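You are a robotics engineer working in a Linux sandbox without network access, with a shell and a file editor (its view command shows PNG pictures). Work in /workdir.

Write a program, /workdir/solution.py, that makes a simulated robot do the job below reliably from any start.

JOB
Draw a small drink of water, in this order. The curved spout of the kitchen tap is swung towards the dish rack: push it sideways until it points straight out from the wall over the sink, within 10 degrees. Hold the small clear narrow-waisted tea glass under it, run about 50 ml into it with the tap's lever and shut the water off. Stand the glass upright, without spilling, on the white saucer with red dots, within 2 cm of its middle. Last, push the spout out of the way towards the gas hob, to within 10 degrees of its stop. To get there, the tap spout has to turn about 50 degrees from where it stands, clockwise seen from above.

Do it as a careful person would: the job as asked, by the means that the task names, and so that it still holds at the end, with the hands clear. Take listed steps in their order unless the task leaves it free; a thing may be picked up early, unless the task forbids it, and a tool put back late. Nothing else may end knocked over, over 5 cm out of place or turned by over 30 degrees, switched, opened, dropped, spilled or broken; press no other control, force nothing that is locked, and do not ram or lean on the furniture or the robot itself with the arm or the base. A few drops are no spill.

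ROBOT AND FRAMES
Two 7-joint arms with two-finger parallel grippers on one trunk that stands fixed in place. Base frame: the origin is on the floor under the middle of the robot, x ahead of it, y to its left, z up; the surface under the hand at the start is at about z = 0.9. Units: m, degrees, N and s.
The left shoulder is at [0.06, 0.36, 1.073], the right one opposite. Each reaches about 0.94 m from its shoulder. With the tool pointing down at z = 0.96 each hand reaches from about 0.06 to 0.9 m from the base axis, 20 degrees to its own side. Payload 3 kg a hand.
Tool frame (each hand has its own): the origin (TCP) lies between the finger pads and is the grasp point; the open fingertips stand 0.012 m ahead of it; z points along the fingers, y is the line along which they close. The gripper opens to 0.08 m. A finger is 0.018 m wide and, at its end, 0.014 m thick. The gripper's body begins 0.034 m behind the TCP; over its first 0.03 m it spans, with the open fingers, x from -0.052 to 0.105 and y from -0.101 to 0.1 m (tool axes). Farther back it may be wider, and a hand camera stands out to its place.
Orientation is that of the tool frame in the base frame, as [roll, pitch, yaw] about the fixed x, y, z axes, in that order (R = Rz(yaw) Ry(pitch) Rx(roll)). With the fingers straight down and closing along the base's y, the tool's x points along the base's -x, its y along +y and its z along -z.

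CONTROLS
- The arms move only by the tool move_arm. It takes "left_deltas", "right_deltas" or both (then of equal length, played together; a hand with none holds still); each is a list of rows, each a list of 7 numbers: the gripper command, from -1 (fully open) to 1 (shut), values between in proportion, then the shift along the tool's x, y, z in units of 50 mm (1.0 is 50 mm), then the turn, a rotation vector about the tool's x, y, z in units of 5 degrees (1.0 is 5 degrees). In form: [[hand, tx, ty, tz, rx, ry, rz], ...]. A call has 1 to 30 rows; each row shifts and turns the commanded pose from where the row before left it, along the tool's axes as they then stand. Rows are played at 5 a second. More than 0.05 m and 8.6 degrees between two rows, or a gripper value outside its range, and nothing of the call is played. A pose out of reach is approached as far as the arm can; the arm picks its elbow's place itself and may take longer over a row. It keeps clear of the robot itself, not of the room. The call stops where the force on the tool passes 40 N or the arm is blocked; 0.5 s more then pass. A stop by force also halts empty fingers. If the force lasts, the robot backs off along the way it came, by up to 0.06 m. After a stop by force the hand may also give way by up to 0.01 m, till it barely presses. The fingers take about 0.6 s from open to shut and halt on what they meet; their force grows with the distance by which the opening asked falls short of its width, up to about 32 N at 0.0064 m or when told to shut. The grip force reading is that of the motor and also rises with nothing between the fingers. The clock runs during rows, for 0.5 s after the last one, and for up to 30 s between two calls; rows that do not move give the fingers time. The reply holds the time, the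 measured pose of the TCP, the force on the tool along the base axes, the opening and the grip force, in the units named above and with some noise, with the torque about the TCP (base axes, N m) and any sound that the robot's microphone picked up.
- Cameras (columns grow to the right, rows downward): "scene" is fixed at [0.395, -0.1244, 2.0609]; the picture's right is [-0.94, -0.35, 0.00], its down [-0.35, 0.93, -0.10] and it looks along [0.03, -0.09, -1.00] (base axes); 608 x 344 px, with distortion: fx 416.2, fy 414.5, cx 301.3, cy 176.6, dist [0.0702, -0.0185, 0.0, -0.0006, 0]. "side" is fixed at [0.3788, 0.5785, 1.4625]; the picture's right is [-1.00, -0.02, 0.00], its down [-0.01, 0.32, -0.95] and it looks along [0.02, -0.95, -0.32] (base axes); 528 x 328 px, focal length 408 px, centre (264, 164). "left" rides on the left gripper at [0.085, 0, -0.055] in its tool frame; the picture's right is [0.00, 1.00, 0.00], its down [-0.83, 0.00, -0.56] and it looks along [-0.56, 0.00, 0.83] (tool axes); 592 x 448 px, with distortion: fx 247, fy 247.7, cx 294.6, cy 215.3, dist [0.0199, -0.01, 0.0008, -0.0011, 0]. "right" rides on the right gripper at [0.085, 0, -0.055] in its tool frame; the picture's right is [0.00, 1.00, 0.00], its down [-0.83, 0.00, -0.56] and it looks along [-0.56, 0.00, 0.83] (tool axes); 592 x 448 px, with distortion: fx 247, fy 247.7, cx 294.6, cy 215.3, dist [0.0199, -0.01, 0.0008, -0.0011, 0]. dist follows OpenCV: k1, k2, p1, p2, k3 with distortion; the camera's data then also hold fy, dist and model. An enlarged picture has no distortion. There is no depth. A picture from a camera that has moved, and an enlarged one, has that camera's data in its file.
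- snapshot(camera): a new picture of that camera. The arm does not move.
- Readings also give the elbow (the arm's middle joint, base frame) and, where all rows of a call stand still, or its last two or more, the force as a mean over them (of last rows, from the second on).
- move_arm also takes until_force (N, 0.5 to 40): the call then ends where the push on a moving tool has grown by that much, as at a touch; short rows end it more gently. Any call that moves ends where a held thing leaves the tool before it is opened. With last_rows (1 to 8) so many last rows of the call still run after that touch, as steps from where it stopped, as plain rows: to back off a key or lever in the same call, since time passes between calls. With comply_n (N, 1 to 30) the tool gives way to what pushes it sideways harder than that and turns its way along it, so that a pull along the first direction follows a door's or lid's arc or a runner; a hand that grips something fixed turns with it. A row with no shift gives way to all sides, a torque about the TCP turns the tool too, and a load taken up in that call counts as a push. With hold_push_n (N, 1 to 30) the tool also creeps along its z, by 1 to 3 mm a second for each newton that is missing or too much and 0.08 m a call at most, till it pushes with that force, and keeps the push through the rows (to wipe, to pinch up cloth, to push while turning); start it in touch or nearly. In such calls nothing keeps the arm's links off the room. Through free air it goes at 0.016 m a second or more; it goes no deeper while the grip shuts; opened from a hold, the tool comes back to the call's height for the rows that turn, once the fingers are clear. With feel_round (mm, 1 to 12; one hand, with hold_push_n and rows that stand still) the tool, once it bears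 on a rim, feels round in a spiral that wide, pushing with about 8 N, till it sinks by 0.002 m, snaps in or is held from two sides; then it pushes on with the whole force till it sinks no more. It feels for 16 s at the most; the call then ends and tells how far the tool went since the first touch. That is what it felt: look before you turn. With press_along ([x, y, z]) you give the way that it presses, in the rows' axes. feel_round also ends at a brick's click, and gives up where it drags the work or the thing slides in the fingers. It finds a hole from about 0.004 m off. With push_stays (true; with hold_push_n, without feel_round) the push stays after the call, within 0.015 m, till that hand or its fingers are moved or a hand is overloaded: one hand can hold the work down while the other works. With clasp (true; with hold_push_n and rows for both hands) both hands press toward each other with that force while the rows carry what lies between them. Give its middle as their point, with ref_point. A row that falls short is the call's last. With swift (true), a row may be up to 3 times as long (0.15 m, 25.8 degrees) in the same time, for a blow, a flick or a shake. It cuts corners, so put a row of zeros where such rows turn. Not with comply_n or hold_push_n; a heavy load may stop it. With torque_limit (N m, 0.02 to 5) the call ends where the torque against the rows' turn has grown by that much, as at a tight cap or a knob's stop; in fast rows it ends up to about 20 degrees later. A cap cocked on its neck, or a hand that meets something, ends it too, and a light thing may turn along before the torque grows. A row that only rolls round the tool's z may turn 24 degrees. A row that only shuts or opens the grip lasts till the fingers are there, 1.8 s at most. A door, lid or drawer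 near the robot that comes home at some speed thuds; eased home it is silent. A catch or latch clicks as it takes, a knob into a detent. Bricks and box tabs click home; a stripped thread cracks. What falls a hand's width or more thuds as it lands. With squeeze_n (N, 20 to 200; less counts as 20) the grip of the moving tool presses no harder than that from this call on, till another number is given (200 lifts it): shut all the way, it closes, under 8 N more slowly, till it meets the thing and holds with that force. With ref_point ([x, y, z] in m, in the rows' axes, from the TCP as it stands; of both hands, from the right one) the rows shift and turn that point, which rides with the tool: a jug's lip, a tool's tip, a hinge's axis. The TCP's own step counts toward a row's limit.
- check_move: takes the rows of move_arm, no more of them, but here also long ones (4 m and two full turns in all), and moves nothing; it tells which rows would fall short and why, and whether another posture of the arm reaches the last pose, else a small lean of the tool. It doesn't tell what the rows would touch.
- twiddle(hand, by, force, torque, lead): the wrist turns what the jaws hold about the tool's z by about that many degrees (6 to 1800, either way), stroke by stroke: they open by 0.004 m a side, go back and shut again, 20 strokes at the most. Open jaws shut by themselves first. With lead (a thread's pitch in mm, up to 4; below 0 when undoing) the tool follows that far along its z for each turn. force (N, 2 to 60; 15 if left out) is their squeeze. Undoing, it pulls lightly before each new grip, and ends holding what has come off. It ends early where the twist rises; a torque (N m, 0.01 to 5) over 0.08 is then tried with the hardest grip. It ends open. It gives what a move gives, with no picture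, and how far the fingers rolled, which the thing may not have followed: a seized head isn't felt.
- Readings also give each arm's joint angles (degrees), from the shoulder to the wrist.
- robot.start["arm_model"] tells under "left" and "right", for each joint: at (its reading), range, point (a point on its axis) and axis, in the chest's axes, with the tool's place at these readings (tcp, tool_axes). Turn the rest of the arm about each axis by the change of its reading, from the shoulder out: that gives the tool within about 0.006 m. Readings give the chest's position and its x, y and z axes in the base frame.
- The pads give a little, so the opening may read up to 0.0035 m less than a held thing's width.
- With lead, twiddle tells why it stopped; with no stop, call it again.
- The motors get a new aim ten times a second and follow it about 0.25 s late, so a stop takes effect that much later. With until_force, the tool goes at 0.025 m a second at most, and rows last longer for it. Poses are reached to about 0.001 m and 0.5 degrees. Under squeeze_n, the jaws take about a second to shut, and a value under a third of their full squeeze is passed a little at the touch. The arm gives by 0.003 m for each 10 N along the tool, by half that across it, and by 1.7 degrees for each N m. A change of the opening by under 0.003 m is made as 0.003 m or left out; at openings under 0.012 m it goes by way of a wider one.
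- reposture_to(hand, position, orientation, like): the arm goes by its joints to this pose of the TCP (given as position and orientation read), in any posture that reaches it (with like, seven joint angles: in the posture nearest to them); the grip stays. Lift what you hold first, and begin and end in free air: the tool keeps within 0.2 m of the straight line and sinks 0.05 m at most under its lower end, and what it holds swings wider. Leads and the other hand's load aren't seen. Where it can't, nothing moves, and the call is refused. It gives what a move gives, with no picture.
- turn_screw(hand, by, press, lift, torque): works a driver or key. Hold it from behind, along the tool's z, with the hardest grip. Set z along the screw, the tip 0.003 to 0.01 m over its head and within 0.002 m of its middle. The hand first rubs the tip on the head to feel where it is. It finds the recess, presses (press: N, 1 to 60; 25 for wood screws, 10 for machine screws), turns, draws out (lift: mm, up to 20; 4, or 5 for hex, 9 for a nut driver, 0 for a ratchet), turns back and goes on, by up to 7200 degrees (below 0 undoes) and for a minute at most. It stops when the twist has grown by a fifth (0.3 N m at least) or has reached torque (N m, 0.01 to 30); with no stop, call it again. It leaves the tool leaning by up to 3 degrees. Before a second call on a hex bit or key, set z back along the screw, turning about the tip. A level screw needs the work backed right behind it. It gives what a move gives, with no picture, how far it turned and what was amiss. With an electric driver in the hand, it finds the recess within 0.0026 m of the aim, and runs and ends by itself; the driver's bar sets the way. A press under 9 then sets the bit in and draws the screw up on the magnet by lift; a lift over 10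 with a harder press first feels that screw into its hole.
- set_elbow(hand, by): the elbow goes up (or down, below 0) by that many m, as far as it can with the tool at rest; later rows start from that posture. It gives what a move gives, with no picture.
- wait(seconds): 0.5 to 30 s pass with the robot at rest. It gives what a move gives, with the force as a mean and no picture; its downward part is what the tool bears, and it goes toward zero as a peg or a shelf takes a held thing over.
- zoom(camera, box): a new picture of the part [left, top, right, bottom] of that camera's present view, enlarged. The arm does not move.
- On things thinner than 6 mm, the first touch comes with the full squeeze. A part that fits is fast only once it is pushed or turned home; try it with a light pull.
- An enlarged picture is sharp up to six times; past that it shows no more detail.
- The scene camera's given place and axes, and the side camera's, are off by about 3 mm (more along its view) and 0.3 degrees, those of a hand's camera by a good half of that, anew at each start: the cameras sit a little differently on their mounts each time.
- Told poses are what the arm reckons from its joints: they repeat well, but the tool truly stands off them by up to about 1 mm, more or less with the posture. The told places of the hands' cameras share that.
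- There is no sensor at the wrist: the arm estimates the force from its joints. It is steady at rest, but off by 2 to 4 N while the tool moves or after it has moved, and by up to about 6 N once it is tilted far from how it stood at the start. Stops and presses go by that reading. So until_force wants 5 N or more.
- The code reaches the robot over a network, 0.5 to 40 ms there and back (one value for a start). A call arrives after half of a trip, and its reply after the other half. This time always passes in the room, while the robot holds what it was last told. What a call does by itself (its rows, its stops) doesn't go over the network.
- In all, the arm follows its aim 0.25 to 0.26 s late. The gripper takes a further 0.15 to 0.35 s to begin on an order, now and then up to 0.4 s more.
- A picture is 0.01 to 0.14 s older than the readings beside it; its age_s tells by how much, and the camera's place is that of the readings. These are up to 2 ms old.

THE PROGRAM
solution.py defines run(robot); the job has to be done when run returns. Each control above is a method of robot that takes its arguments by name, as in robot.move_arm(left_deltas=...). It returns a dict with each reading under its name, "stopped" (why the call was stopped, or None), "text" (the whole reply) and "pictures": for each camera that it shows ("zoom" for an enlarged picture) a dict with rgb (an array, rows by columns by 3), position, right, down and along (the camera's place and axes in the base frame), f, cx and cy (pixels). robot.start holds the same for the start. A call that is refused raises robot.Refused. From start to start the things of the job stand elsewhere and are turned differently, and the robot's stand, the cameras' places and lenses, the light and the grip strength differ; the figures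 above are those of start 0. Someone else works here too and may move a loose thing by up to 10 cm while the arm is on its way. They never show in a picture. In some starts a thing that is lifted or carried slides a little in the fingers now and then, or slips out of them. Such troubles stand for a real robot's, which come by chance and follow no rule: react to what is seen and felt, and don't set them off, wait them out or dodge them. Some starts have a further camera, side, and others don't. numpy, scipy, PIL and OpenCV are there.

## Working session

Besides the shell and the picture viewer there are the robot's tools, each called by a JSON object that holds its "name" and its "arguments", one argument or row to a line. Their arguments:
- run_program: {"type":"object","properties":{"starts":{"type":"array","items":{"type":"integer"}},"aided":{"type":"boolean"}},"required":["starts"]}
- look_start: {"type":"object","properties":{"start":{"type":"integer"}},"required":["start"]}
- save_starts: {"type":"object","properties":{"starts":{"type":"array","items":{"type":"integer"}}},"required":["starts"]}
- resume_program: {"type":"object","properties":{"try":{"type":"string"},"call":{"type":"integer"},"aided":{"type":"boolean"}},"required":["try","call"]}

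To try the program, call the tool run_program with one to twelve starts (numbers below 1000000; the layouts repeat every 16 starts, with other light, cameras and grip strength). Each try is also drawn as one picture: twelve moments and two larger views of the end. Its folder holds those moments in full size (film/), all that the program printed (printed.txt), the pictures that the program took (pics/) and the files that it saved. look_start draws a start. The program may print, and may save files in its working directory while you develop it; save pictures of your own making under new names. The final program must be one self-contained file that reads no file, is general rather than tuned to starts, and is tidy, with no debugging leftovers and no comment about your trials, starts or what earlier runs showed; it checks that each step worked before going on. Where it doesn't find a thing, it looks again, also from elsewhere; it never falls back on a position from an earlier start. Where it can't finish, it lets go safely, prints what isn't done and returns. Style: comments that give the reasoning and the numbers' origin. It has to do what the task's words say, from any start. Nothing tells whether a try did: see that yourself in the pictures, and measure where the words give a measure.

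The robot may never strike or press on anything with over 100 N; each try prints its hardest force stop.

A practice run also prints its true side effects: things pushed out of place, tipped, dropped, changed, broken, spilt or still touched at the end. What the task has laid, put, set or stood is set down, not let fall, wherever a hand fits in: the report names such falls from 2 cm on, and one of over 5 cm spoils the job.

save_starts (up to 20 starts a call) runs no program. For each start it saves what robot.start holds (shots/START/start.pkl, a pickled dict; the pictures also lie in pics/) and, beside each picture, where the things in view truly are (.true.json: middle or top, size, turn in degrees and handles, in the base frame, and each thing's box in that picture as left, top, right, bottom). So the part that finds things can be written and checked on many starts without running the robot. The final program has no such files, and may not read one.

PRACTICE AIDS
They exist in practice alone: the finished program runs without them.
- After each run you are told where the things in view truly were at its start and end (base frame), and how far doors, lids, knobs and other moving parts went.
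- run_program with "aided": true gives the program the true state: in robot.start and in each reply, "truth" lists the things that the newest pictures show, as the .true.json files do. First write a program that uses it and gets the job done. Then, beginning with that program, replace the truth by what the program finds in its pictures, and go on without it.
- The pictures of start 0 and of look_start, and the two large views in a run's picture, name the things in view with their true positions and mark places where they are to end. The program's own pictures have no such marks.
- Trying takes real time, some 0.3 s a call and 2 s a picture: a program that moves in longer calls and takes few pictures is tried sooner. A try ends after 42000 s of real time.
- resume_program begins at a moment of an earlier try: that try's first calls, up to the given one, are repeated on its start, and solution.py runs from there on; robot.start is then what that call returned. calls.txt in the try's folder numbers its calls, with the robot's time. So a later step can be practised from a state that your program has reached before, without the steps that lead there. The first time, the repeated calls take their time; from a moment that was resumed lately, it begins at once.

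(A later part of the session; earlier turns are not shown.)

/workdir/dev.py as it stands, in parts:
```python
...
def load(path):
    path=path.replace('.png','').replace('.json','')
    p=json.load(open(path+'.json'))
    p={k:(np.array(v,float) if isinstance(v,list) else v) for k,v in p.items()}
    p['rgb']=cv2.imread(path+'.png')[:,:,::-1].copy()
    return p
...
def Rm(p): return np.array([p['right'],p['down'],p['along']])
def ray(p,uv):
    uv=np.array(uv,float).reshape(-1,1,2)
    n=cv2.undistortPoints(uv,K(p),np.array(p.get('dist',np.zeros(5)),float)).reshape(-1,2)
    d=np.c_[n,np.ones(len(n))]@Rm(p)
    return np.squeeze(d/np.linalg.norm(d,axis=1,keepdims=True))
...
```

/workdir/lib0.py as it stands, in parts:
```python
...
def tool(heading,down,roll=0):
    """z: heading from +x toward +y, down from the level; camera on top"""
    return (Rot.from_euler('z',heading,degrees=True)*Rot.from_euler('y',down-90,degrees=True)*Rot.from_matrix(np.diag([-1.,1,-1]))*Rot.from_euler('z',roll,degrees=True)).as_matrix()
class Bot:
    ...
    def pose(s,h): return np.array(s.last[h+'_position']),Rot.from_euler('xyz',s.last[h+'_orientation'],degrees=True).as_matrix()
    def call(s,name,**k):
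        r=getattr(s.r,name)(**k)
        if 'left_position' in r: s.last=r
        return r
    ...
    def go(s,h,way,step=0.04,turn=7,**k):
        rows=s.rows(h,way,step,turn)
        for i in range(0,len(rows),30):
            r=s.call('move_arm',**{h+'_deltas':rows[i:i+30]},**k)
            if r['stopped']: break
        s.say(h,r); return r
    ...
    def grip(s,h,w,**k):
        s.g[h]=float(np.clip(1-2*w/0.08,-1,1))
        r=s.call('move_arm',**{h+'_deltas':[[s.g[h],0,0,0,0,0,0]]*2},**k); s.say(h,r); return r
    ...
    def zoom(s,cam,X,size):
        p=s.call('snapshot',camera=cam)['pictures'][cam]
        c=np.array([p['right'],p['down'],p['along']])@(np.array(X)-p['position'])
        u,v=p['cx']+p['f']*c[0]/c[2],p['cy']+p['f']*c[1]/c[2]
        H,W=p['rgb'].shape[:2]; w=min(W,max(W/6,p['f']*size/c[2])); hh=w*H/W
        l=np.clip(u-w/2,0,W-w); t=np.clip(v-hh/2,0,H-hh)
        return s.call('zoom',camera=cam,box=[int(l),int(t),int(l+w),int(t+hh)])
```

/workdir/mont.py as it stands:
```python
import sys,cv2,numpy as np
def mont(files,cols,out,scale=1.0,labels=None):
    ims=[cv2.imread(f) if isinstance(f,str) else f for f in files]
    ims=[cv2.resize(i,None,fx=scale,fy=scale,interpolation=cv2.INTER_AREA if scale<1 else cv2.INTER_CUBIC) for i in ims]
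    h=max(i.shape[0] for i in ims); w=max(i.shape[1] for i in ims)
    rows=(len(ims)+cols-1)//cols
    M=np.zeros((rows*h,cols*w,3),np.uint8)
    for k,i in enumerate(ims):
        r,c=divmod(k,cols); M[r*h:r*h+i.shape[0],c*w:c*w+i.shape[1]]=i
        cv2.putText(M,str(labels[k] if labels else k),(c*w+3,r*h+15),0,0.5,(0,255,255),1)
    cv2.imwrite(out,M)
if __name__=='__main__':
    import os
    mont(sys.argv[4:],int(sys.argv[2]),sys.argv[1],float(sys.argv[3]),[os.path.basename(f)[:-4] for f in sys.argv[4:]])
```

```bash
cd /workdir; cut -c1-330 runs/003_start0/printed.txt; grep -o "{'name': 'kitchen tap lever[^}]*}" runs/003_start0/printed.txt | head -1; ls runs/003_start0/pics/*.png; python3 mont.py v/a.png 4 0.75 $(ls runs/003_start0/pics/*.png | tail -n +5)
```

```text
1.8 left [0.3698, 0.1802, 1.2793] [-179.9, 20.1, 160.0] F [-0.5, -0.1, -1.7] None T [0.04, 0.1, -0.1] w 0.0799 0.0 q [32.1, -47.1, 0.0, 135.2, -4.3, 72.3, 12.7] None [] ["left joints allow a turn about the tool's z of: [270.0, -170.0]"]
4.5 right [0.4494, -0.2348, 1.1309] [179.9, 60.0, -170.3] F [-2.6, -0.3, 1.8] None T [-0.72, 0.29, -0.16] w 0.0799 0.1 q [9.4, -41.7, 20.1, 173.8, 27.7, -12.6, -8.2] None [] ["right joints allow a turn about the tool's z of: [180.0, -200.0]"]
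['tap spout', 'tea glass', 'tea saucer', 'soap pump', 'kitchen tap lever', 'jar of pepper paste', 'serving spoon', 'washing-up liquid dispenser', 'serving spoon', 'sink caddy', 'dish sponge', 'cutlery cup', 'front left hob knob', 'serving spoon', 'blue dish cloth', 'back left hob knob']
6.8 right [0.5881, -0.2348, 1.0895] [180.0, 59.8, -169.7] F [-2.1, 1.9, 1.3] None T [-0.56, 0.32, -0.34] w 0.0799 0.1 q [15.9, -6.8, 1.9, 154.0, 14.0, -27.4, -8.5] None [] ["right joints allow a turn about the tool's z of: [160.0, -260.0]"]
[{'name': 'tap spout', 'centre': [0.638, -0.173, 1.117], 'handles': [[0.645, -0.165, 1.2]], 'moves': 'turns', 'axis': [0.0, 0.0, 1.0], 'pivot': [0.7, -0.1, 0.9], 'now': 50.0, 'shut_open': [-35.0, 50.0]}, {'name': 'tea glass', 'centre': [0.407, -0.568, 0.943], 'size': [0.051, 0.053, 0.087], 'yaw': 173.0, 'tilt': 0, 'foot_top_z': 
8.3 right [0.5644, -0.2141, 1.0893] [-179.9, 59.8, -169.8] F [-0.9, 0.4, 0.7] None T [-0.47, 0.26, -0.28] w 0.0799 0.0 q [16.1, -9.0, 8.1, 156.2, 24.5, -28.3, -13.7] None [] ["right joints allow a turn about the tool's z of: [140.0, -260.0]"]
49.0
9.7 right [0.5443, -0.1937, 1.0898] [-179.3, 59.8, -170.6] F [-14.4, -12.4, 3.2] None T [-0.58, 0.31, -0.72] w 0.0799 0.3 q [15.3, -9.8, 16.6, 156.0, 39.7, -29.5, -21.7] None [] ["right joints allow a turn about the tool's z of: [150.0, -270.0]"]
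40.5
11.3 right [0.5313, -0.1725, 1.0888] [-177.5, 59.2, -171.4] F [-3.2, 0.9, 1.5] None T [-0.57, 0.13, -0.43] w 0.0799 0.2 q [14.9, -8.2, 25.0, 152.2, 58.9, -31.6, -34.0] stopped in row 5 (right hand): the force on the tool passed its limit at 46 N (the readings are from after the stop); the commanded pose is now the measured one [
29.8
13.1 right [0.5268, -0.1328, 1.0905] [-178.5, 59.1, -171.5] F [-1.5, 0.3, 0.3] None T [-0.45, 0.06, -0.02] w 0.0799 0.1 q [3.2, -5.5, 42.1, 147.0, 67.5, -32.7, -39.2] None [] ["right joints allow a turn about the tool's z of: [160.0, -310.0]", 'stops so far: 1, the hardest at 46 N']
18.5
14.7 right [0.5236, -0.1004, 1.0899] [-178.4, 59.2, -171.4] F [-1.9, -1.1, -0.3] None T [-0.42, 0.08, -0.04] w 0.0799 0.1 q [-36.2, -6.0, 85.1, 142.2, 74.2, -32.7, -42.1] None [] ["right joints allow a turn about the tool's z of: [160.0, -320.0]", 'stops so far: 1, the hardest at 46 N']
8.5
16.1 right [0.5261, -0.0746, 1.0903] [-178.6, 59.2, -171.6] F [-0.1, -1.0, 0.0] None T [-0.54, 0.17, -0.05] w 0.0799 0.0 q [-47.3, -18.6, 95.6, 139.0, 78.8, -22.8, -38.5] None [] ["right joints allow a turn about the tool's z of: [160.0, -330.0]", 'stops so far: 1, the hardest at 46 N']
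0.6
19.5 right [0.4997, -0.2004, 1.0596] [-179.8, 45.0, -159.7] F [-0.9, 0.5, 2.0] None T [-0.65, 0.18, -0.2] w 0.0799 0.1 q [-18.3, -28.4, 49.3, 153.7, 87.5, 9.8, -67.5] None [] ["right joints allow a turn about the tool's z of: [180.0, -140.0]", 'stops so far: 1, the hardest at 46 N']
[{'name': 'tap spout', 'centre': [0.604, -0.101, 1.117], 'handles': [[0.615, -0.101, 1.2]], 'moves': 'turns', 'axis': [0.0, 0.0, 1.0], 'pivot': [0.7, -0.1, 0.9], 'now': 0.6, 'shut_open': [-35.0, 50.0]}, {'name': 'tea glass', 'centre': [0.407, -0.568, 0.943], 'size': [0.051, 0.053, 0.087], 'yaw': 173.0, 'tilt': 0, 'foot_top_z': [
21.2 right [0.5304, -0.2703, 1.0693] [179.9, 45.0, -125.0] F [-2.5, 0.3, 0.0] None T [-0.7, 0.18, -0.22] w 0.0799 0.0 q [-22.4, -21.9, 24.8, 147.4, 71.0, 45.9, -102.0] None [] ["right joints allow a turn about the tool's z of: [220.0, -110.0]", 'stops so far: 1, the hardest at 46 N']
['tap spout', 'tea glass', 'tea saucer', 'soap pump', 'kitchen tap lever', 'jar of pepper paste', 'washing-up liquid dispenser', 'sink caddy', 'serving spoon', 'dish sponge', 'serving spoon', 'cutlery cup', 'serving spoon', 'front left hob knob', 'blue dish cloth', 'back left hob knob']
{'name': 'kitchen tap lever', 'centre': [0.644, -0.17, 0.967], 'handles': [[0.62, -0.173, 0.972]], 'moves': 'turns', 'axis': [0.0, 1.0, 0.0], 'pivot': [0.688, -0.166, 0.96], 'now': -0.0, 'shut_open': [0.0, 48.0]}
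runs/003_start0/pics/000_left.png
runs/003_start0/pics/000_right.png
runs/003_start0/pics/000_scene.png
runs/003_start0/pics/000_side.png
runs/003_start0/pics/003_right.png
runs/003_start0/pics/004_side.png
runs/003_start0/pics/007_right.png
runs/003_start0/pics/009_side.png
runs/003_start0/pics/011_side.png
runs/003_start0/pics/013_side.png
runs/003_start0/pics/016_side.png
runs/003_start0/pics/018_side.png
runs/003_start0/pics/020_side.png
runs/003_start0/pics/021_right.png
runs/003_start0/pics/024_right.png
runs/003_start0/pics/025_zoom.png
runs/003_start0/pics/027_right.png
runs/003_start0/pics/028_zoom.png
runs/003_start0/pics/029_side.png
runs/003_start0/pics/030_scene.png
runs/003_start0/pics/031_left.png
```

View /workdir/v/a.png

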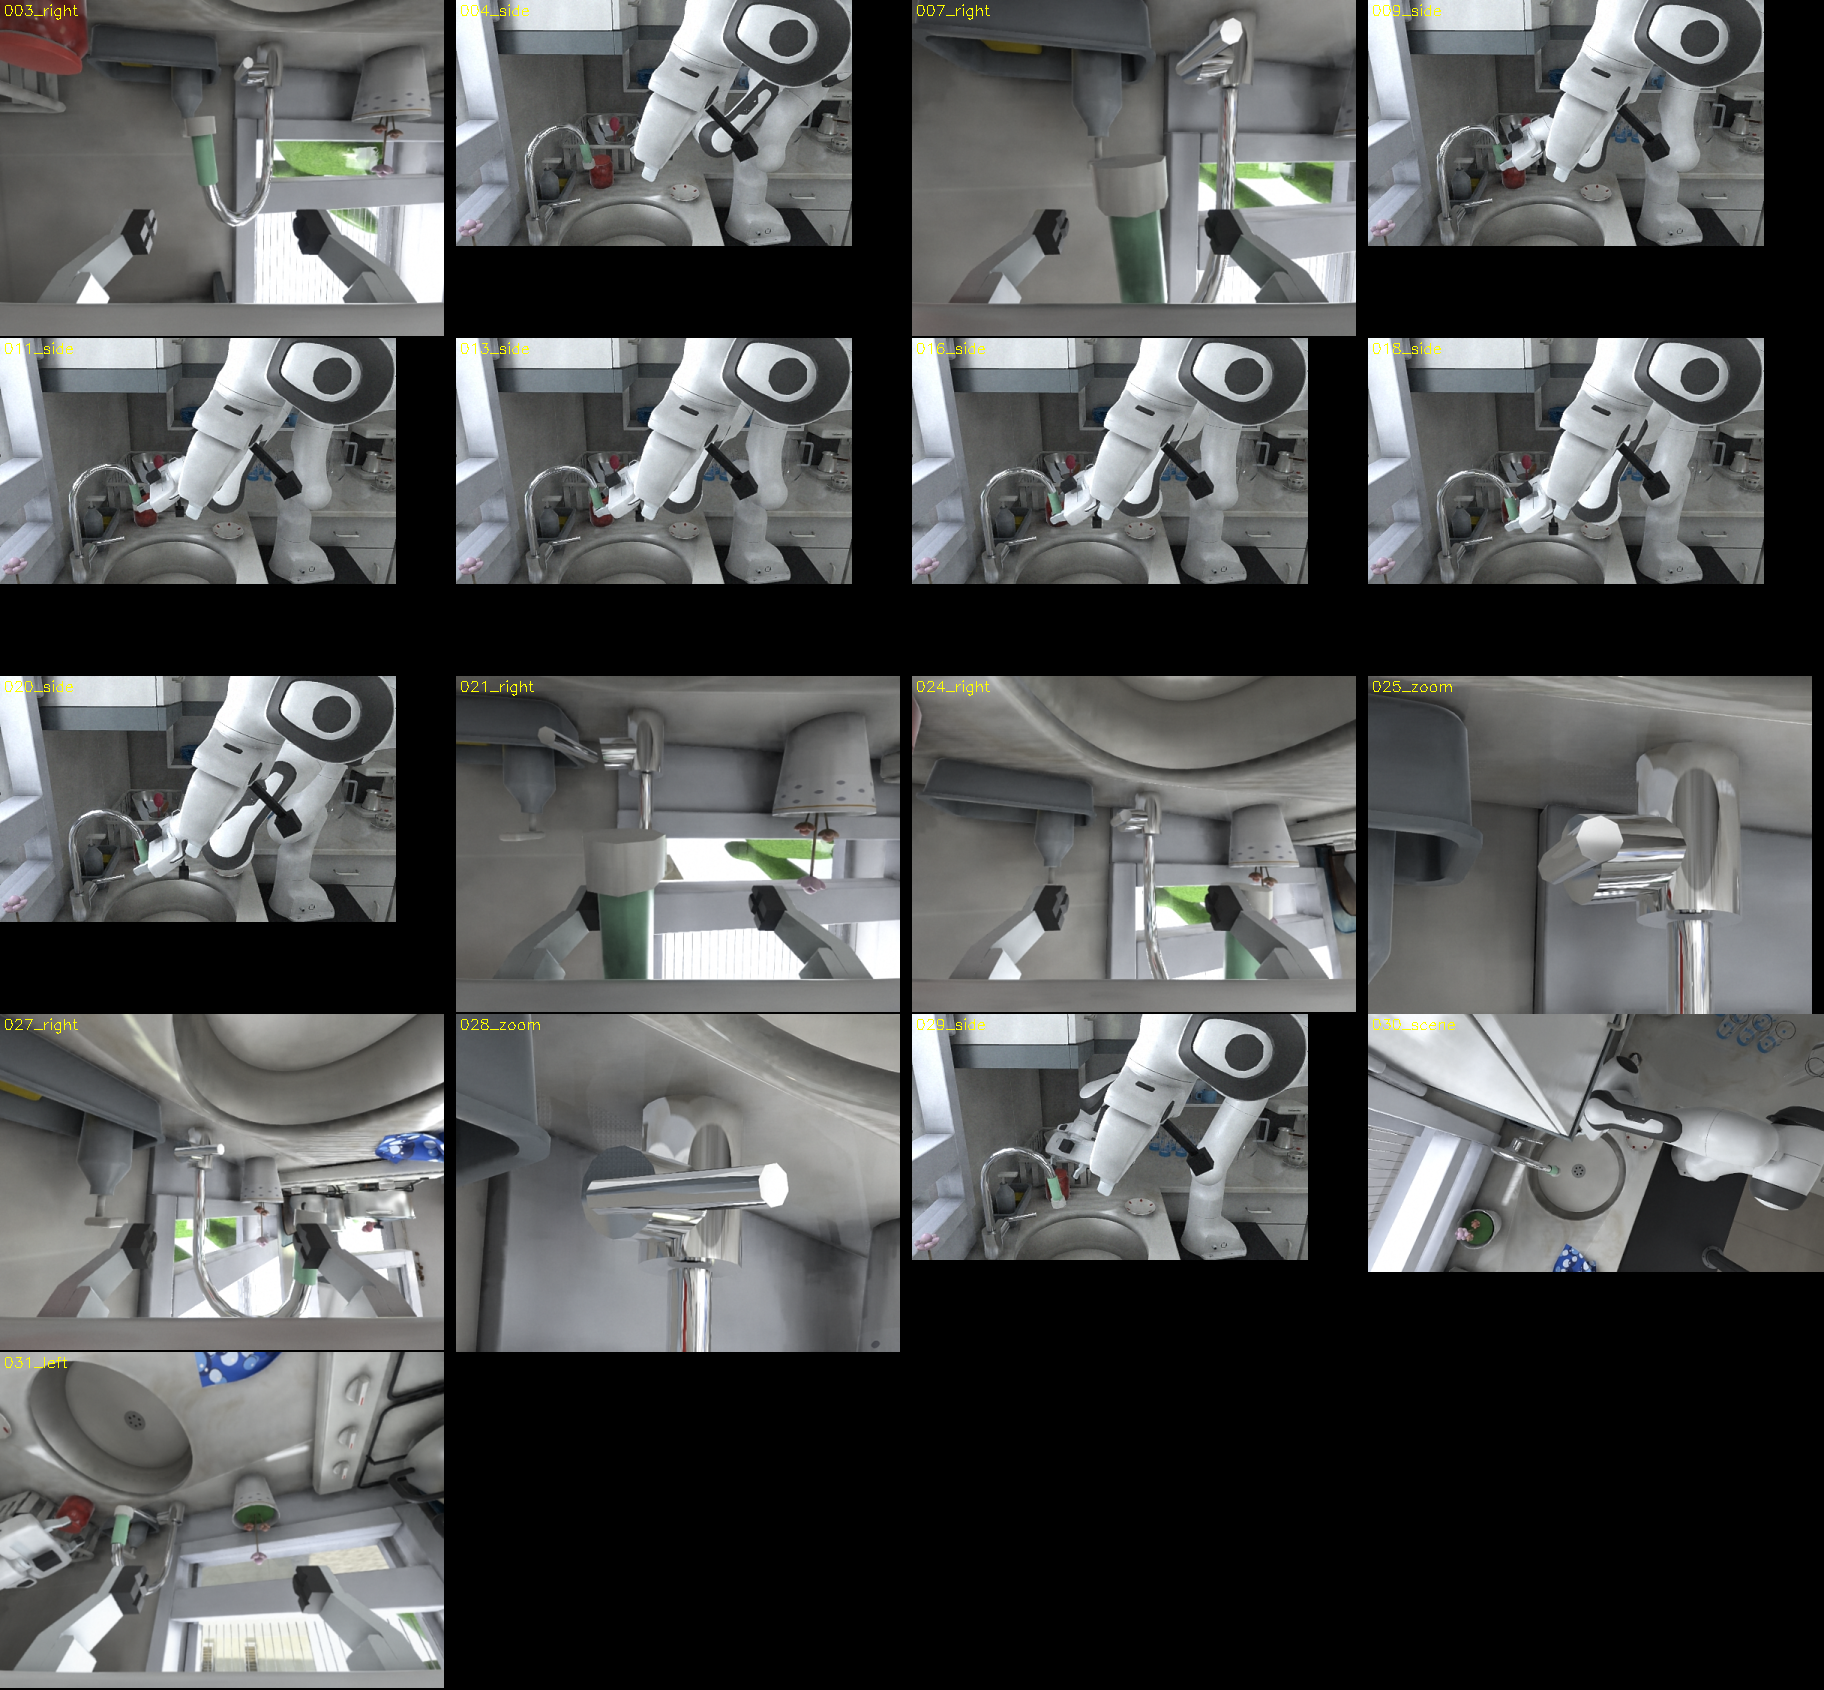

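```bash
cd /workdir; cat >> dev.py <<'E'
def truth(i):
    th={}
    for f in glob.glob(f'/workdir/shots/{i}/pics/*.true.json'):
        for t in json.load(open(f))['things']: th[t['name']]=t
    return th
def ortho(p,P,z,x0=-0.85,x1=0.1,y0=-0.95,y1=0.55,res=0.001):
    xs=np.arange(x1,x0,-res); ys=np.arange(y1,y0,-res)
    X,Y=np.meshgrid(xs,ys,indexing='ij')
    W=np.c_[X.ravel()+P[0],Y.ravel()+P[1],np.full(X.size,z)]
    c=(W-p['position'])@Rm(p).T
    x,y=c[:,0]/c[:,2],c[:,1]/c[:,2]; r2=x*x+y*y
    k1,k2,p1,p2,k3=p.get('dist',np.zeros(5))
    g=1+k1*r2+k2*r2*r2
    u=p['cx']+p['f']*(x*g+2*p1*x*y+p2*(r2+2*x*x)); v=p['cy']+p.get('fy',p['f'])*(y*g+p1*(r2+2*y*y)+2*p2*x*y)
    bad=(c[:,2]<0.01)|(r2>3.5); u[bad]=-1
    return cv2.remap(p['rgb'],u.reshape(X.shape).astype('f4'),v.reshape(X.shape).astype('f4'),cv2.INTER_LINEAR)
E
python3 -c "
from dev import *
L=[]
for i in range(16):
    P=truth(i)['tap spout']['pivot']
    for c in ['right','scene']:
        L.append(ortho(load(f'shots/{i}/pics/000_{c}'),P,0.9,res=0.002))
L=np.array(L).astype('f4'); L[L.sum(-1)==0]=np.nan
import warnings; warnings.simplefilter('ignore')
M=np.nan_to_num(np.nanmedian(L,0)).astype('u1')[:,:,::-1]
M=cv2.resize(M,None,fx=2,fy=2,interpolation=cv2.INTER_CUBIC)
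def px(x,y): return int((0.55-y)*1000),int((0.1-x)*1000)
for x in np.arange(-0.8,0.11,0.1): cv2.line(M,px(x,.55),px(x,-.95),(0,200,200),1); cv2.putText(M,'%.1f'%x,px(x,.54),0,.5,(0,255,255))
for y in np.arange(-0.9,0.51,0.1): cv2.line(M,px(.1,y),px(-.85,y),(0,200,200),1); cv2.putText(M,'%.1f'%y,px(.08,y),0,.5,(0,255,255))
for i in range(16):
    t=truth(i);P=np.array(t['tap spout']['pivot'])
    g=t['tea glass']['centre']-P; s=t['tea saucer']['centre']-P
    print(i,P[:2],g[:2],s[:2],np.linalg.norm((g-s)[:2]).round(3))
    cv2.circle(M,px(*g[:2]),26,(255,0,0),2); cv2.putText(M,str(i),px(*g[:2]),0,.5,(255,0,0),2)
    cv2.circle(M,px(*s[:2]),50,(0,0,255),1); cv2.putText(M,str(i),px(*s[:2]),0,.5,(0,0,255),2)
cv2.imwrite('v/a.png',M)
"
```

```text
0 [ 0.7 -0.1] [-0.293 -0.468] [-0.412 -0.226] 0.27
1 [ 0.7  -0.15] [-0.528 -0.415] [-0.367 -0.478] 0.173
2 [ 0.7 -0.1] [-0.357 -0.412] [-0.347 -0.254] 0.158
3 [ 0.8  -0.15] [-0.398 -0.267] [-0.338 -0.436] 0.179
4 [ 0.7  -0.15] [-0.365 -0.328] [-0.379 -0.454] 0.127
5 [ 0.75 -0.1 ] [-0.337 -0.534] [-0.447 -0.469] 0.128
6 [ 0.75 -0.1 ] [-0.459 -0.508] [-0.281 -0.262] 0.304
7 [ 0.75 -0.15] [-0.43  -0.402] [-0.394 -0.216] 0.189
8 [ 0.75 -0.2 ] [-0.421 -0.359] [-0.38  -0.213] 0.152
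9 [ 0.7 -0.2] [-0.225 -0.267] [-0.368 -0.435] 0.221
10 [ 0.75 -0.15] [-0.385 -0.509] [-0.26  -0.323] 0.224
11 [ 0.7  -0.15] [-0.41  -0.554] [-0.324 -0.31 ] 0.259
12 [ 0.85 -0.1 ] [-0.312 -0.484] [-0.358 -0.317] 0.173
13 [ 0.8  -0.15] [-0.322 -0.288] [-0.391 -0.52 ] 0.242
14 [ 0.85 -0.1 ] [-0.424 -0.424] [-0.44  -0.178] 0.247
15 [ 0.7  -0.15] [-0.498 -0.418] [-0.314 -0.265] 0.239
```

View /workdir/v/a.png

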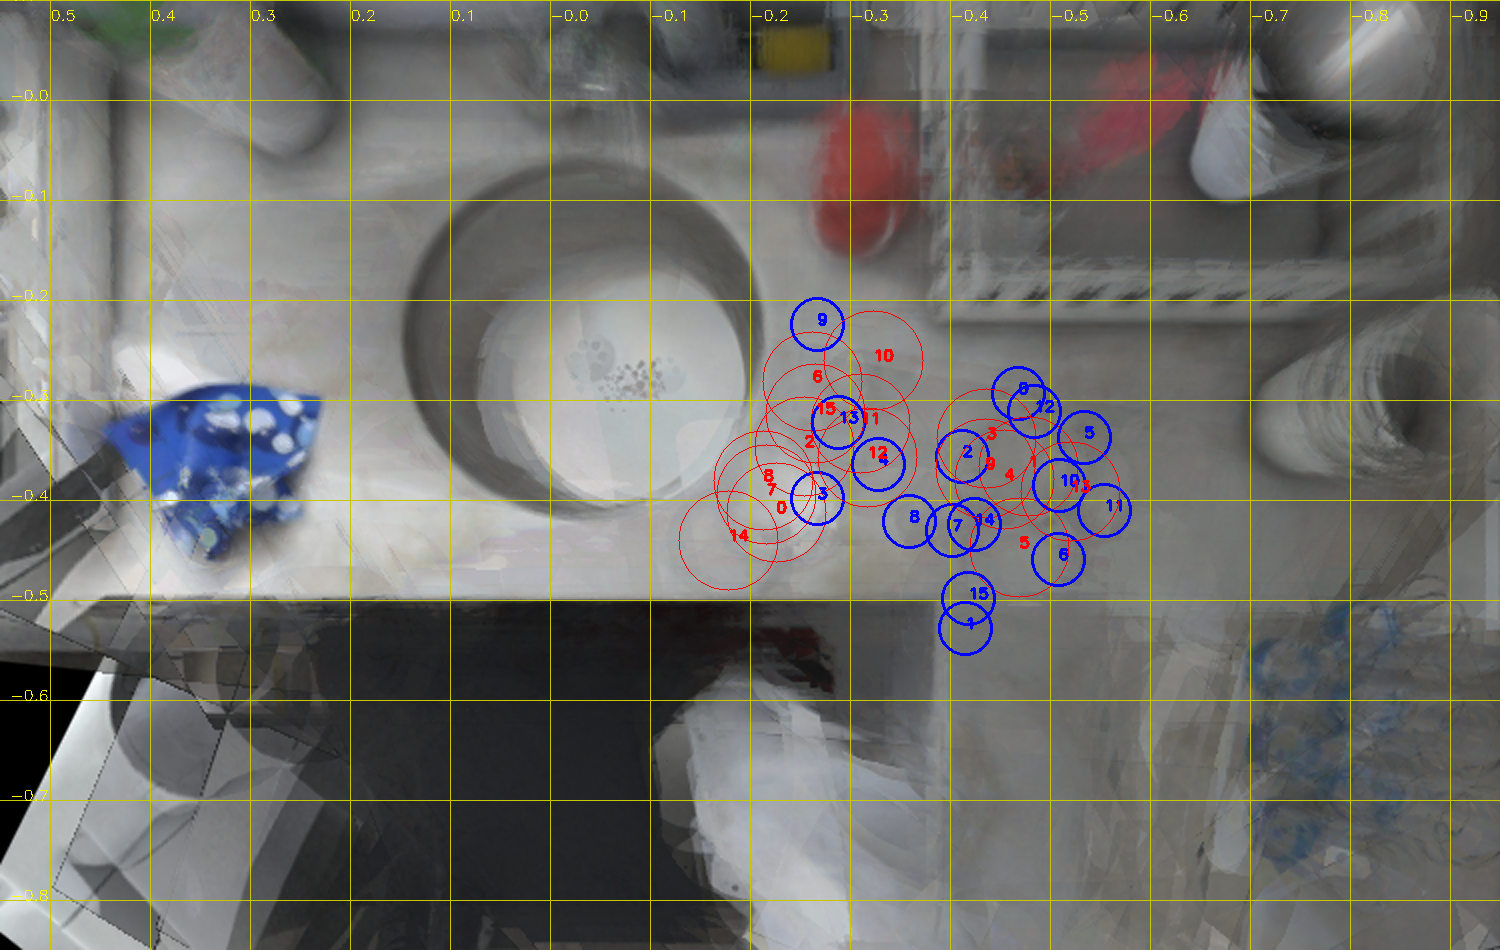

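```bash
cd /workdir; cat > kin.py <<'E'
import numpy as np,pickle
from scipy.spatial.transform import Rotation as Rot
from lib0 import tool
S=pickle.load(open('/workdir/shots/0/start.pkl','rb'))
def rod(a,t):
    K=np.array([[0,-a[2],a[1]],[a[2],0,-a[0]],[-a[1],a[0],0]])
    return np.eye(3)+np.sin(t)*K+(1-np.cos(t))*K@K
class Kin:
    def __init__(s,h,start=S):
        m=start['arm_model'][h]; s.h=h
        s.q0=np.radians(m['at']); s.rng=np.radians(m['range']); c=np.array(start['chest position'])
        s.pt=np.array(m['point'])+c; s.ax=np.array(m['axis']); s.ax/=np.linalg.norm(s.ax,axis=1,keepdims=True)
        s.tcp=np.array(m['tcp'])+c; s.R=Rot.from_matrix(np.array(m['tool_axes']).T).as_matrix()
    def fk(s,q):
        R=np.eye(3);t=np.zeros(3);P=[];A=[]
        for i in range(7):
            P.append(R@s.pt[i]+t);A.append(R@s.ax[i])
            Q=rod(s.ax[i],q[i]-s.q0[i]); t=t+R@(s.pt[i]-Q@s.pt[i]); R=R@Q
        return R@s.tcp+t,R@s.R,np.array(P),np.array(A)
    def ik(s,p,R,q,it=60,null=0.15):
        q=np.array(q,float);lo,hi=s.rng.T;mid=(lo+hi)/2;half=(hi-lo)/2
        for k in range(it):
            x,Q,P,A=s.fk(q)
            e=np.r_[p-x,0.3*Rot.from_matrix(R@Q.T).as_rotvec()]
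            J=np.r_[np.cross(A,x-P).T,0.3*A.T]
            Ji=J.T@np.linalg.inv(J@J.T+1e-4*np.eye(6))
            dq=Ji@e
            if k<it-8 and null:
                g=np.exp(-(q-lo)/0.25)-np.exp(-(hi-q)/0.25)-0.03*(q-mid)/half
                dq+=(np.eye(7)-Ji@J)@g*null*10
            m=np.abs(dq).max()
            if m>0.3: dq*=0.3/m
            q=np.clip(q+dq,lo,hi)
            if not null and np.linalg.norm(e)<1e-4: break
        return q,np.linalg.norm(e)
    def margin(s,q): return np.degrees(np.minimum(q-s.rng[:,0],s.rng[:,1]-q)).min()
PIV=[(0.7,-0.1),(0.7,-0.2),(0.75,-0.2),(0.8,-0.15),(0.85,-0.1),(0.85,-0.15)]
E
cat > t1.py <<'E'
from kin import *
np.set_printoptions(precision=2,suppress=True,linewidth=170)
L=Kin('left');Rr=Kin('right')
q=np.radians([-22.4, -21.9, 24.8, 147.4, 71.0, 45.9, -102.0]);print(Rr.fk(q)[:2],tool(55,45))
for roll in (0,180):
  for hd in (-110,-90,-70,-50,-20,0,20):
    for P in [PIV[0],PIV[2],PIV[4]]:
        best=None
        for q5 in (-90,90,0):
          for q7 in (-150,-60,60):
            q,e=L.ik(np.array([P[0]-0.182,P[1],0.99]),tool(hd,10,roll),np.radians([30,0,0,120,q5,40,q7]),it=40)
            if e<1e-3 and L.fk(q)[2][3][2]>1.15 and (best is None or L.margin(q)>L.margin(best)): best=q
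        if best is None: print(roll,hd,P,'none'); continue
        x,Q,Pt,A=L.fk(best)
        print(roll,hd,P,np.degrees(best).round(0),'m',round(L.margin(best)),'elbow',Pt[3],'wrist',Pt[4]-[*P,0])
E
python3 t1.py
```

```text
(array([ 0.53, -0.27,  1.07]), array([[-0.41, -0.82,  0.4 ],
       [-0.58,  0.57,  0.58],
       [-0.71,  0.  , -0.71]])) [[-0.41 -0.82  0.41]
 [-0.58  0.57  0.58]
 [-0.71  0.   -0.71]]
0 -110 (0.7, -0.1) [  23.   27.    6.  111.   88.   74. -137.] m 63 elbow [0.25 0.27 1.32] wrist [-0.17  0.2   1.09]
0 -110 (0.75, -0.2) [  24.   42.   14.   88.   84.   66. -128.] m 57 elbow [0.3  0.23 1.25] wrist [-0.18  0.21  1.08]
0 -110 (0.85, -0.1) [  14.   49.   12.   76.   75.   77. -123.] m 50 elbow [0.34 0.27 1.22] wrist [-0.18  0.21  1.07]
0 -90 (0.7, -0.1) [  17.   20.   18.  122.  108.   57. -145.] m 52 elbow [0.23 0.28 1.34] wrist [-0.23  0.19  1.1 ]
0 -90 (0.75, -0.2) [  12.   39.   34.   99.   99.   41. -141.] m 60 elbow [0.3  0.26 1.28] wrist [-0.24  0.19  1.09]
0 -90 (0.85, -0.1) [  21.   38.    6.   93.   97.   61. -131.] m 61 elbow [0.3  0.26 1.27] wrist [-0.25  0.19  1.08]
0 -70 (0.7, -0.1) [  16.   17.   24.  126.  137.   45. -160.] m 27 elbow [0.21 0.28 1.35] wrist [-0.27  0.17  1.11]
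0 -70 (0.75, -0.2) [  32.   31.   14.  103.  137.   36. -156.] m 27 elbow [0.24 0.22 1.3 ] wrist [-0.28  0.17  1.11]
0 -70 (0.85, -0.1) [  16.   34.   19.  100.  119.   41. -146.] m 45 elbow [0.28 0.27 1.29] wrist [-0.29  0.16  1.1 ]
0 -50 (0.7, -0.1) none
0 -50 (0.75, -0.2) none
0 -50 (0.85, -0.1) [  40.   30.   -5.  102.  155.   35. -159.] m 9 elbow [0.24 0.22 1.3 ] wrist [-0.33  0.12  1.11]
0 -20 (0.7, -0.1) [ 116.   42.  -71.  121. -137.   25. -174.] m 27 elbow [0.03 0.12 1.29] wrist [-0.36  0.06  1.11]
0 -20 (0.75, -0.2) [ 105.   61.  -70.   95. -119.   10. -180.] m 29 elbow [0.06 0.06 1.2 ] wrist [-0.36  0.06  1.11]
0 -20 (0.85, -0.1) [  81.   44.  -50.   97. -147.   22. -175.] m 17 elbow [0.16 0.12 1.26] wrist [-0.36  0.06  1.11]
0 0 (0.7, -0.1) [ -14.   68.   81.  128. -151.  105.  114.] m 5 elbow [0.37 0.35 1.18] wrist [-0.38  0.08  1.06]
0 0 (0.75, -0.2) [   5.   66.   71.  102. -146.   94.  113.] m 6 elbow [0.35 0.26 1.18] wrist [-0.38  0.08  1.06]
0 0 (0.85, -0.1) [ -11.   64.   71.  105. -151.   82.  113.] m 6 elbow [0.37 0.34 1.19] wrist [-0.38  0.08  1.06]
0 20 (0.7, -0.1) none
0 20 (0.75, -0.2) [  19.   70.   69.   86. -139.  112.  114.] m 5 elbow [0.33 0.19 1.15] wrist [-0.4   0.01  1.06]
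0 20 (0.85, -0.1) [   1.   68.   70.   94. -142.  103.  114.] m 5 elbow [0.36 0.28 1.16] wrist [-0.4   0.01  1.06]
180 -110 (0.7, -0.1) [ 19.  27.  11. 111.  87.  73.  43.] m 63 elbow [0.26 0.27 1.32] wrist [-0.17  0.2   1.09]
180 -110 (0.75, -0.2) [24. 42. 15. 88. 84. 66. 52.] m 57 elbow [0.3  0.23 1.25] wrist [-0.18  0.21  1.08]
180 -110 (0.85, -0.1) [15. 49. 11. 76. 76. 78. 57.] m 50 elbow [0.34 0.27 1.22] wrist [-0.18  0.21  1.07]
180 -90 (0.7, -0.1) [ 17.  20.  18. 122. 108.  57.  35.] m 52 elbow [0.23 0.28 1.34] wrist [-0.23  0.19  1.1 ]
180 -90 (0.75, -0.2) [ 19.  36.  24.  99. 103.  45.  40.] m 61 elbow [0.28 0.25 1.28] wrist [-0.24  0.19  1.09]
180 -90 (0.85, -0.1) [16. 39. 14. 93. 94. 58. 49.] m 60 elbow [0.31 0.27 1.27] wrist [-0.25  0.19  1.08]
180 -70 (0.7, -0.1) [ 18.  16.  22. 126. 137.  45.  20.] m 27 elbow [0.21 0.28 1.35] wrist [-0.28  0.17  1.11]
180 -70 (0.75, -0.2) [ 20.  34.  29. 101. 136.  32.  18.] m 28 elbow [0.27 0.24 1.3 ] wrist [-0.27  0.17  1.11]
180 -70 (0.85, -0.1) [ 10.  35.  25. 100. 117.  38.  33.] m 47 elbow [0.29 0.28 1.29] wrist [-0.29  0.16  1.1 ]
180 -50 (0.7, -0.1) none
180 -50 (0.75, -0.2) none
180 -50 (0.85, -0.1) [ 27.  31.   9. 101. 154.  33.  14.] m 10 elbow [0.26 0.24 1.3 ] wrist [-0.32  0.13  1.11]
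180 -20 (0.7, -0.1) [  47.   15.    4.  127. -138.   50.  -26.] m 26 elbow [0.17 0.24 1.36] wrist [-0.35  0.1   1.1 ]
180 -20 (0.75, -0.2) [  60.   31.   -9.  103. -129.   41.  -32.] m 35 elbow [0.19 0.17 1.3 ] wrist [-0.35  0.11  1.1 ]
180 -20 (0.85, -0.1) [  46.   31.   -8.  101. -146.   35.  -21.] m 18 elbow [0.23 0.2  1.3 ] wrist [-0.35  0.09  1.11]
180 0 (0.7, -0.1) [  50.   19.    7.  122. -112.   64.  -37.] m 52 elbow [0.17 0.21 1.34] wrist [-0.37  0.05  1.1 ]
180 0 (0.75, -0.2) [  60.   35.   -3.   97. -104.   59.  -46.] m 60 elbow [0.19 0.15 1.28] wrist [-0.38  0.06  1.09]
180 0 (0.85, -0.1) [  53.   34.  -11.  100. -114.   47.  -39.] m 50 elbow [0.22 0.18 1.29] wrist [-0.37  0.06  1.09]
180 20 (0.7, -0.1) [ 55.  27.   7. 111. -92.  79. -43.] m 63 elbow [0.18 0.18 1.32] wrist [-0.38 -0.01  1.09]
180 20 (0.75, -0.2) [ 63.  44.  -2.  83. -86.  77. -54.] m 55 elbow [0.19 0.11 1.24] wrist [-0.39  0.    1.08]
180 20 (0.85, -0.1) [ 49.  40.   0.  90. -96.  68. -51.] m 59 elbow [0.23 0.16 1.26] wrist [-0.39 -0.    1.08]
```

```bash
cd /workdir; python3 -c "
from dev import *
p=load('shots/0/pics/000_side')
for uv in [(100,71),(150,70),(55,70)]:
    d=ray(p,uv);t=(-0.184-p['position'][1])/d[1];print(p['position']+t*d)
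p=load('shots/7/pics/000_side')
for uv in [(60,64),(210,71)]:
    d=ray(p,uv);t=(-0.234-p['position'][1])/d[1];print(p['position']+t*d)
"
cat > exp.py <<'E'
def run(robot):
    b=Bot(robot)
    P=np.array(b.truth('spout')['pivot']); P[2]=0
    G=np.array(b.truth('tea glass')['centre']); G[2]=0.9
    Sa=np.array(b.truth('saucer')['centre'])
    def K(x,y,z): return P+[x,y,z]
    def sl(a,r=0.172,z=1.135): a=np.radians(a); return K(-r*np.cos(a),-r*np.sin(a),z)
    b.go('left',[(K(-0.33,0.22,1.28),tool(-45,70)),(K(-0.26,0.14,1.12),tool(-90,10))])
    b.g['right']=-0.25
    R=tool(45,42)
    b.go('right',[(K(-0.36,-0.25,1.2),tool(20,70)),(sl(50)-R[:,2]*0.06,R)])
    b.go('right',[(sl(50),R)],step=0.02)
    b.call('snapshot',camera='right')
    b.go('right',[(sl(a),tool(20+a/2,42)) for a in np.arange(47,-5,-3)],step=0.01)
    b.call('snapshot',camera='right'); print(b.truth('spout')['now'])
    R=b.pose('right')[1]
    b.go('right',[(sl(-1),None),(sl(-1)-R[:,2]*0.08,None)],step=0.02)
    b.g['right']=-1
    R=tool(0,90)
    b.go('right',[(G+[0,0,0.2],R)])
    b.zoom('right',G+[0,0,.05],0.14)
    b.go('right',[(G+[0,0,0.11],R),(G+[0,0,0.077],R)],step=0.02)
    b.call('snapshot',camera='right')
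    b.grip('right',0,squeeze_n=20)
    b.go('right',[(G+[0,0,0.10],R)],step=0.01)
    b.call('snapshot',camera='right'); print(b.truth('tea glass'))
    H=K(-0.29,-0.06,0.95)
    b.go('right',[(G+[0,0,0.127],R),(H+[0,0,0.077],tool(90,90))],step=0.025)
    b.call('snapshot',camera='right'); print(b.truth('tea glass'))
    L=tool(-90,10)
    b.go('left',[(H+[0,0,0.05]-L[:,2]*0.08,L)],step=0.025)
    b.zoom('left',H+[0,0,.045],0.14)
    b.go('left',[(H+[0,0,0.05],L)],step=0.01)
    b.call('snapshot',camera='left');b.call('snapshot',camera='side')
    b.grip('left',0,squeeze_n=20)
    b.grip('right',0.08)
    b.go('right',[(H+[0,0,0.14],None),(H+[0,-0.15,0.16],tool(45,90))],step=0.02)
    b.go('left',[(K(-0.183,0,0.99),L)],step=0.015)
    b.call('snapshot',camera='left'); print(b.truth('tea glass'));b.call('snapshot',camera='side')
    b.call('snapshot',camera='right')
E
cat lib0.py exp.py > solution.py
```

```text
[ 0.6976 -0.184   1.3825]
[ 0.6045 -0.184   1.3845]
[ 0.7813 -0.184   1.3841]
[ 0.8045 -0.234   1.3895]
[ 0.5463 -0.234   1.3861]
```

{"name": "run_program", "arguments": {
  "starts": [0],
  "aided": true
}}

```text
start 0: the program ran to its end; ended at 40 s after 30 calls; force stops 0; side effects: soup pot lid is still touched; tea glass was dropped, not set down; picture: runs/004_start0/film.png
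truly, at the start (base frame, m): tap spout middle [0.638, -0.173, 1.117], turned to 50.0 degrees (shut -35.0, open 50.0); tea glass middle [0.407, -0.568, 0.943], turned 173.0 degrees; tea saucer middle [0.288, -0.326, 0.908], turned -161.0 degrees; glass wall cupboard door middle [0.478, -0.321, 1.754], turned to 0.0 degrees (shut 0.0, open 92.0); serving spoon middle [0.53, -0.521, 1.005], turned 119.0 degrees; silk posy in foam middle [0.69, 0.16, 1.026], turned -90.0 degrees; lace pot middle [0.69, 0.158, 0.963], turned -90.0 degrees
truly, at the end (base frame, m): tap spout middle [0.604, -0.099, 1.117], turned to -0.4 degrees (shut -35.0, open 50.0); tea glass middle [0.411, -0.16, 0.792], turned -98.0 degrees; tea saucer middle [0.288, -0.326, 0.908], turned -161.0 degrees; serving spoon middle [0.53, -0.521, 1.005], turned 119.0 degrees; jar of pepper paste middle [0.58, -0.4, 0.95], turned -94.0 degrees; serving spoon middle [0.574, -0.524, 1.009], turned 34.0 degrees; soap pump middle [0.7, -0.255, 1.06], slid to -0.0 (shut 0.0, open 0.014); kitchen tap lever middle [0.644, -0.17, 0.967], turned to -0.0 degrees (shut 0.0, open 48.0); cutlery cup middle [0.55, -0.535, 0.967], turned -90.0 degrees; blue dish cloth middle [0.324, 0.217, 0.916], its own corners [[0.237, 0.247, 0.901], [0.285, 0.147, 0.902], [0.404, 0.129, 0.901], [0.364, 0.329, 0.924]], 51% lying open; serving spoon middle [0.552, -0.556, 1.003], turned -82.0 degrees; silk posy in foam middle [0.69, 0.16, 1.026], turned -90.0 degrees; lace pot middle [0.69, 0.158, 0.963], turned -90.0 degrees; washing-up liquid dispenser middle [0.715, -0.255, 0.968], turned -90.0 degrees; sink caddy middle [0.715, -0.3, 0.927], turned -90.0 degrees; dish sponge middle [0.715, -0.345, 0.921]
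truly, parts that move: tap spout turns from -35 (shut) to 50 (open) degrees: 50 at the start, -0.4 to 50 on the way, -0.4 at the end; glass wall cupboard door turns from 0 (shut) to 92 (open) degrees: 0 at the start, 0 to 0 on the way, 0 at the end; kitchen tap lever turns from 0 (shut) to 48 (open) degrees: -0 at the start, -0 to -0 on the way, -0 at the end; back left hob knob turns from 0 (shut) to 160 (open) degrees: 0 at the start, 0 to 0 on the way, 0 at the end; front left hob knob turns from 0 (shut) to 160 (open) degrees: 0 at the start, 0 to 0 on the way, 0 at the end; front right hob knob turns from 0 (shut) to 160 (open) degrees: 0 at the start, 0 to 0 on the way, 0 at the end; soap pump slides from 0 (shut) to 14 (open) mm: -0 at the start, -0 to -0 on the way, -0 at the end; back right hob knob turns from 0 (shut) to 160 (open) degrees: 0 at the start, 0 to 0 on the way, 0 at the end
53.6, 27.8, 1.0, -97.5] stopped in row 4 (left hand): the arm was blocked (forearm on something outside); the commanded pose is now the measured one [] ["left joints allow a turn about the tool's z of: [190.0, -250.0]", 'the left forearm leant on something, up to 34 N', 'stops so far: 1', 'stopped in row 4 (left hand): the arm was blocked (forearm on something outside); the commanded pose is now the measured one']
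31.3 left [0.4239, 0.0018, 1.1085] [179.7, 79.8, 89.7] F [-0.3, 0.5, -1.7] None T [-0.24, 0.13, -0.14] w 0.0799 0.0 q [116.3, -71.4, -75.3, 153.4, 28.0, -0.3, -96.6] stopped in row 3 (left hand): the arm was blocked (forearm on something outside); the commanded pose is now the measured one [] ["left joints allow a turn about the tool's z of: [190.0, -250.0]", 'the left forearm leant on something, up to 30 N', 'stops so far: 2', 'stopped in row 3 (left hand): the arm was blocked (forearm on something outside); the commanded pose is now the measured one']
34.9 left [0.4242, 0.0016, 1.1085] [179.8, 79.8, 89.9] F [-0.3, 0.2, -1.3] [-0.28, 0.21, -1.68] T [-0.2, 0.14, -0.15] w 0.0 23.0 q [116.3, -71.4, -75.3, 153.4, 28.0, -0.3, -96.6] None [] ["left joints allow a turn about the tool's z of: [190.0, -250.0]", 'stops so far: 2']
36.3 right [0.411, -0.1596, 1.028] [-179.9, 0.1, -90.1] F [0.1, 0.2, 0.3] [-0.03, 0.07, -0.05] T [-0.29, 0.04, -0.38] w 0.0799 0.0 q [26.4, -22.1, 3.2, 148.5, 1.6, 53.4, -61.4] None [] ["right joints allow a turn about the tool's z of: [220.0, -190.0]", 'heard: thud', 'stops so far: 2']
39.2 right [0.41, -0.3099, 1.1102] [179.8, 0.0, -135.4] F [-1.2, -0.2, -1.9] None T [-0.33, 0.01, -0.32] w 0.0799 0.1 q [9.8, -36.7, -1.5, 147.4, -0.8, 69.4, -35.7] None [] ["right joints allow a turn about the tool's z of: [210.0, -230.0]", 'stops so far: 2']
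40.2 left [0.4304, -0.0064, 1.0998] [178.9, 79.6, 88.8] F [-1.3, 0.1, -2.1] None T [-0.26, 0.08, -0.3] w 0.0 22.6 q [118.7, -71.7, -77.3, 151.9, 27.3, -0.8, -97.6] stopped in row 3 (left hand): the arm was blocked (forearm on something outside); the commanded pose is now the measured one [] ["left joints allow a turn about the tool's z of: [190.0, -250.0]", 'the left forearm leant on something, up to 16 N', 'stops so far: 3', 'stopped in row 3 (left hand): the arm was blocked (forearm on something outside); the commanded pose is now the measured one']
{'name': 'tea glass', 'centre': [0.411, -0.16, 0.792], 'size': [0.051, 0.053, 0.087], 'yaw': -98.0, 'tilt': 0, 'foot_top_z': [0.748, 0.835]}
```

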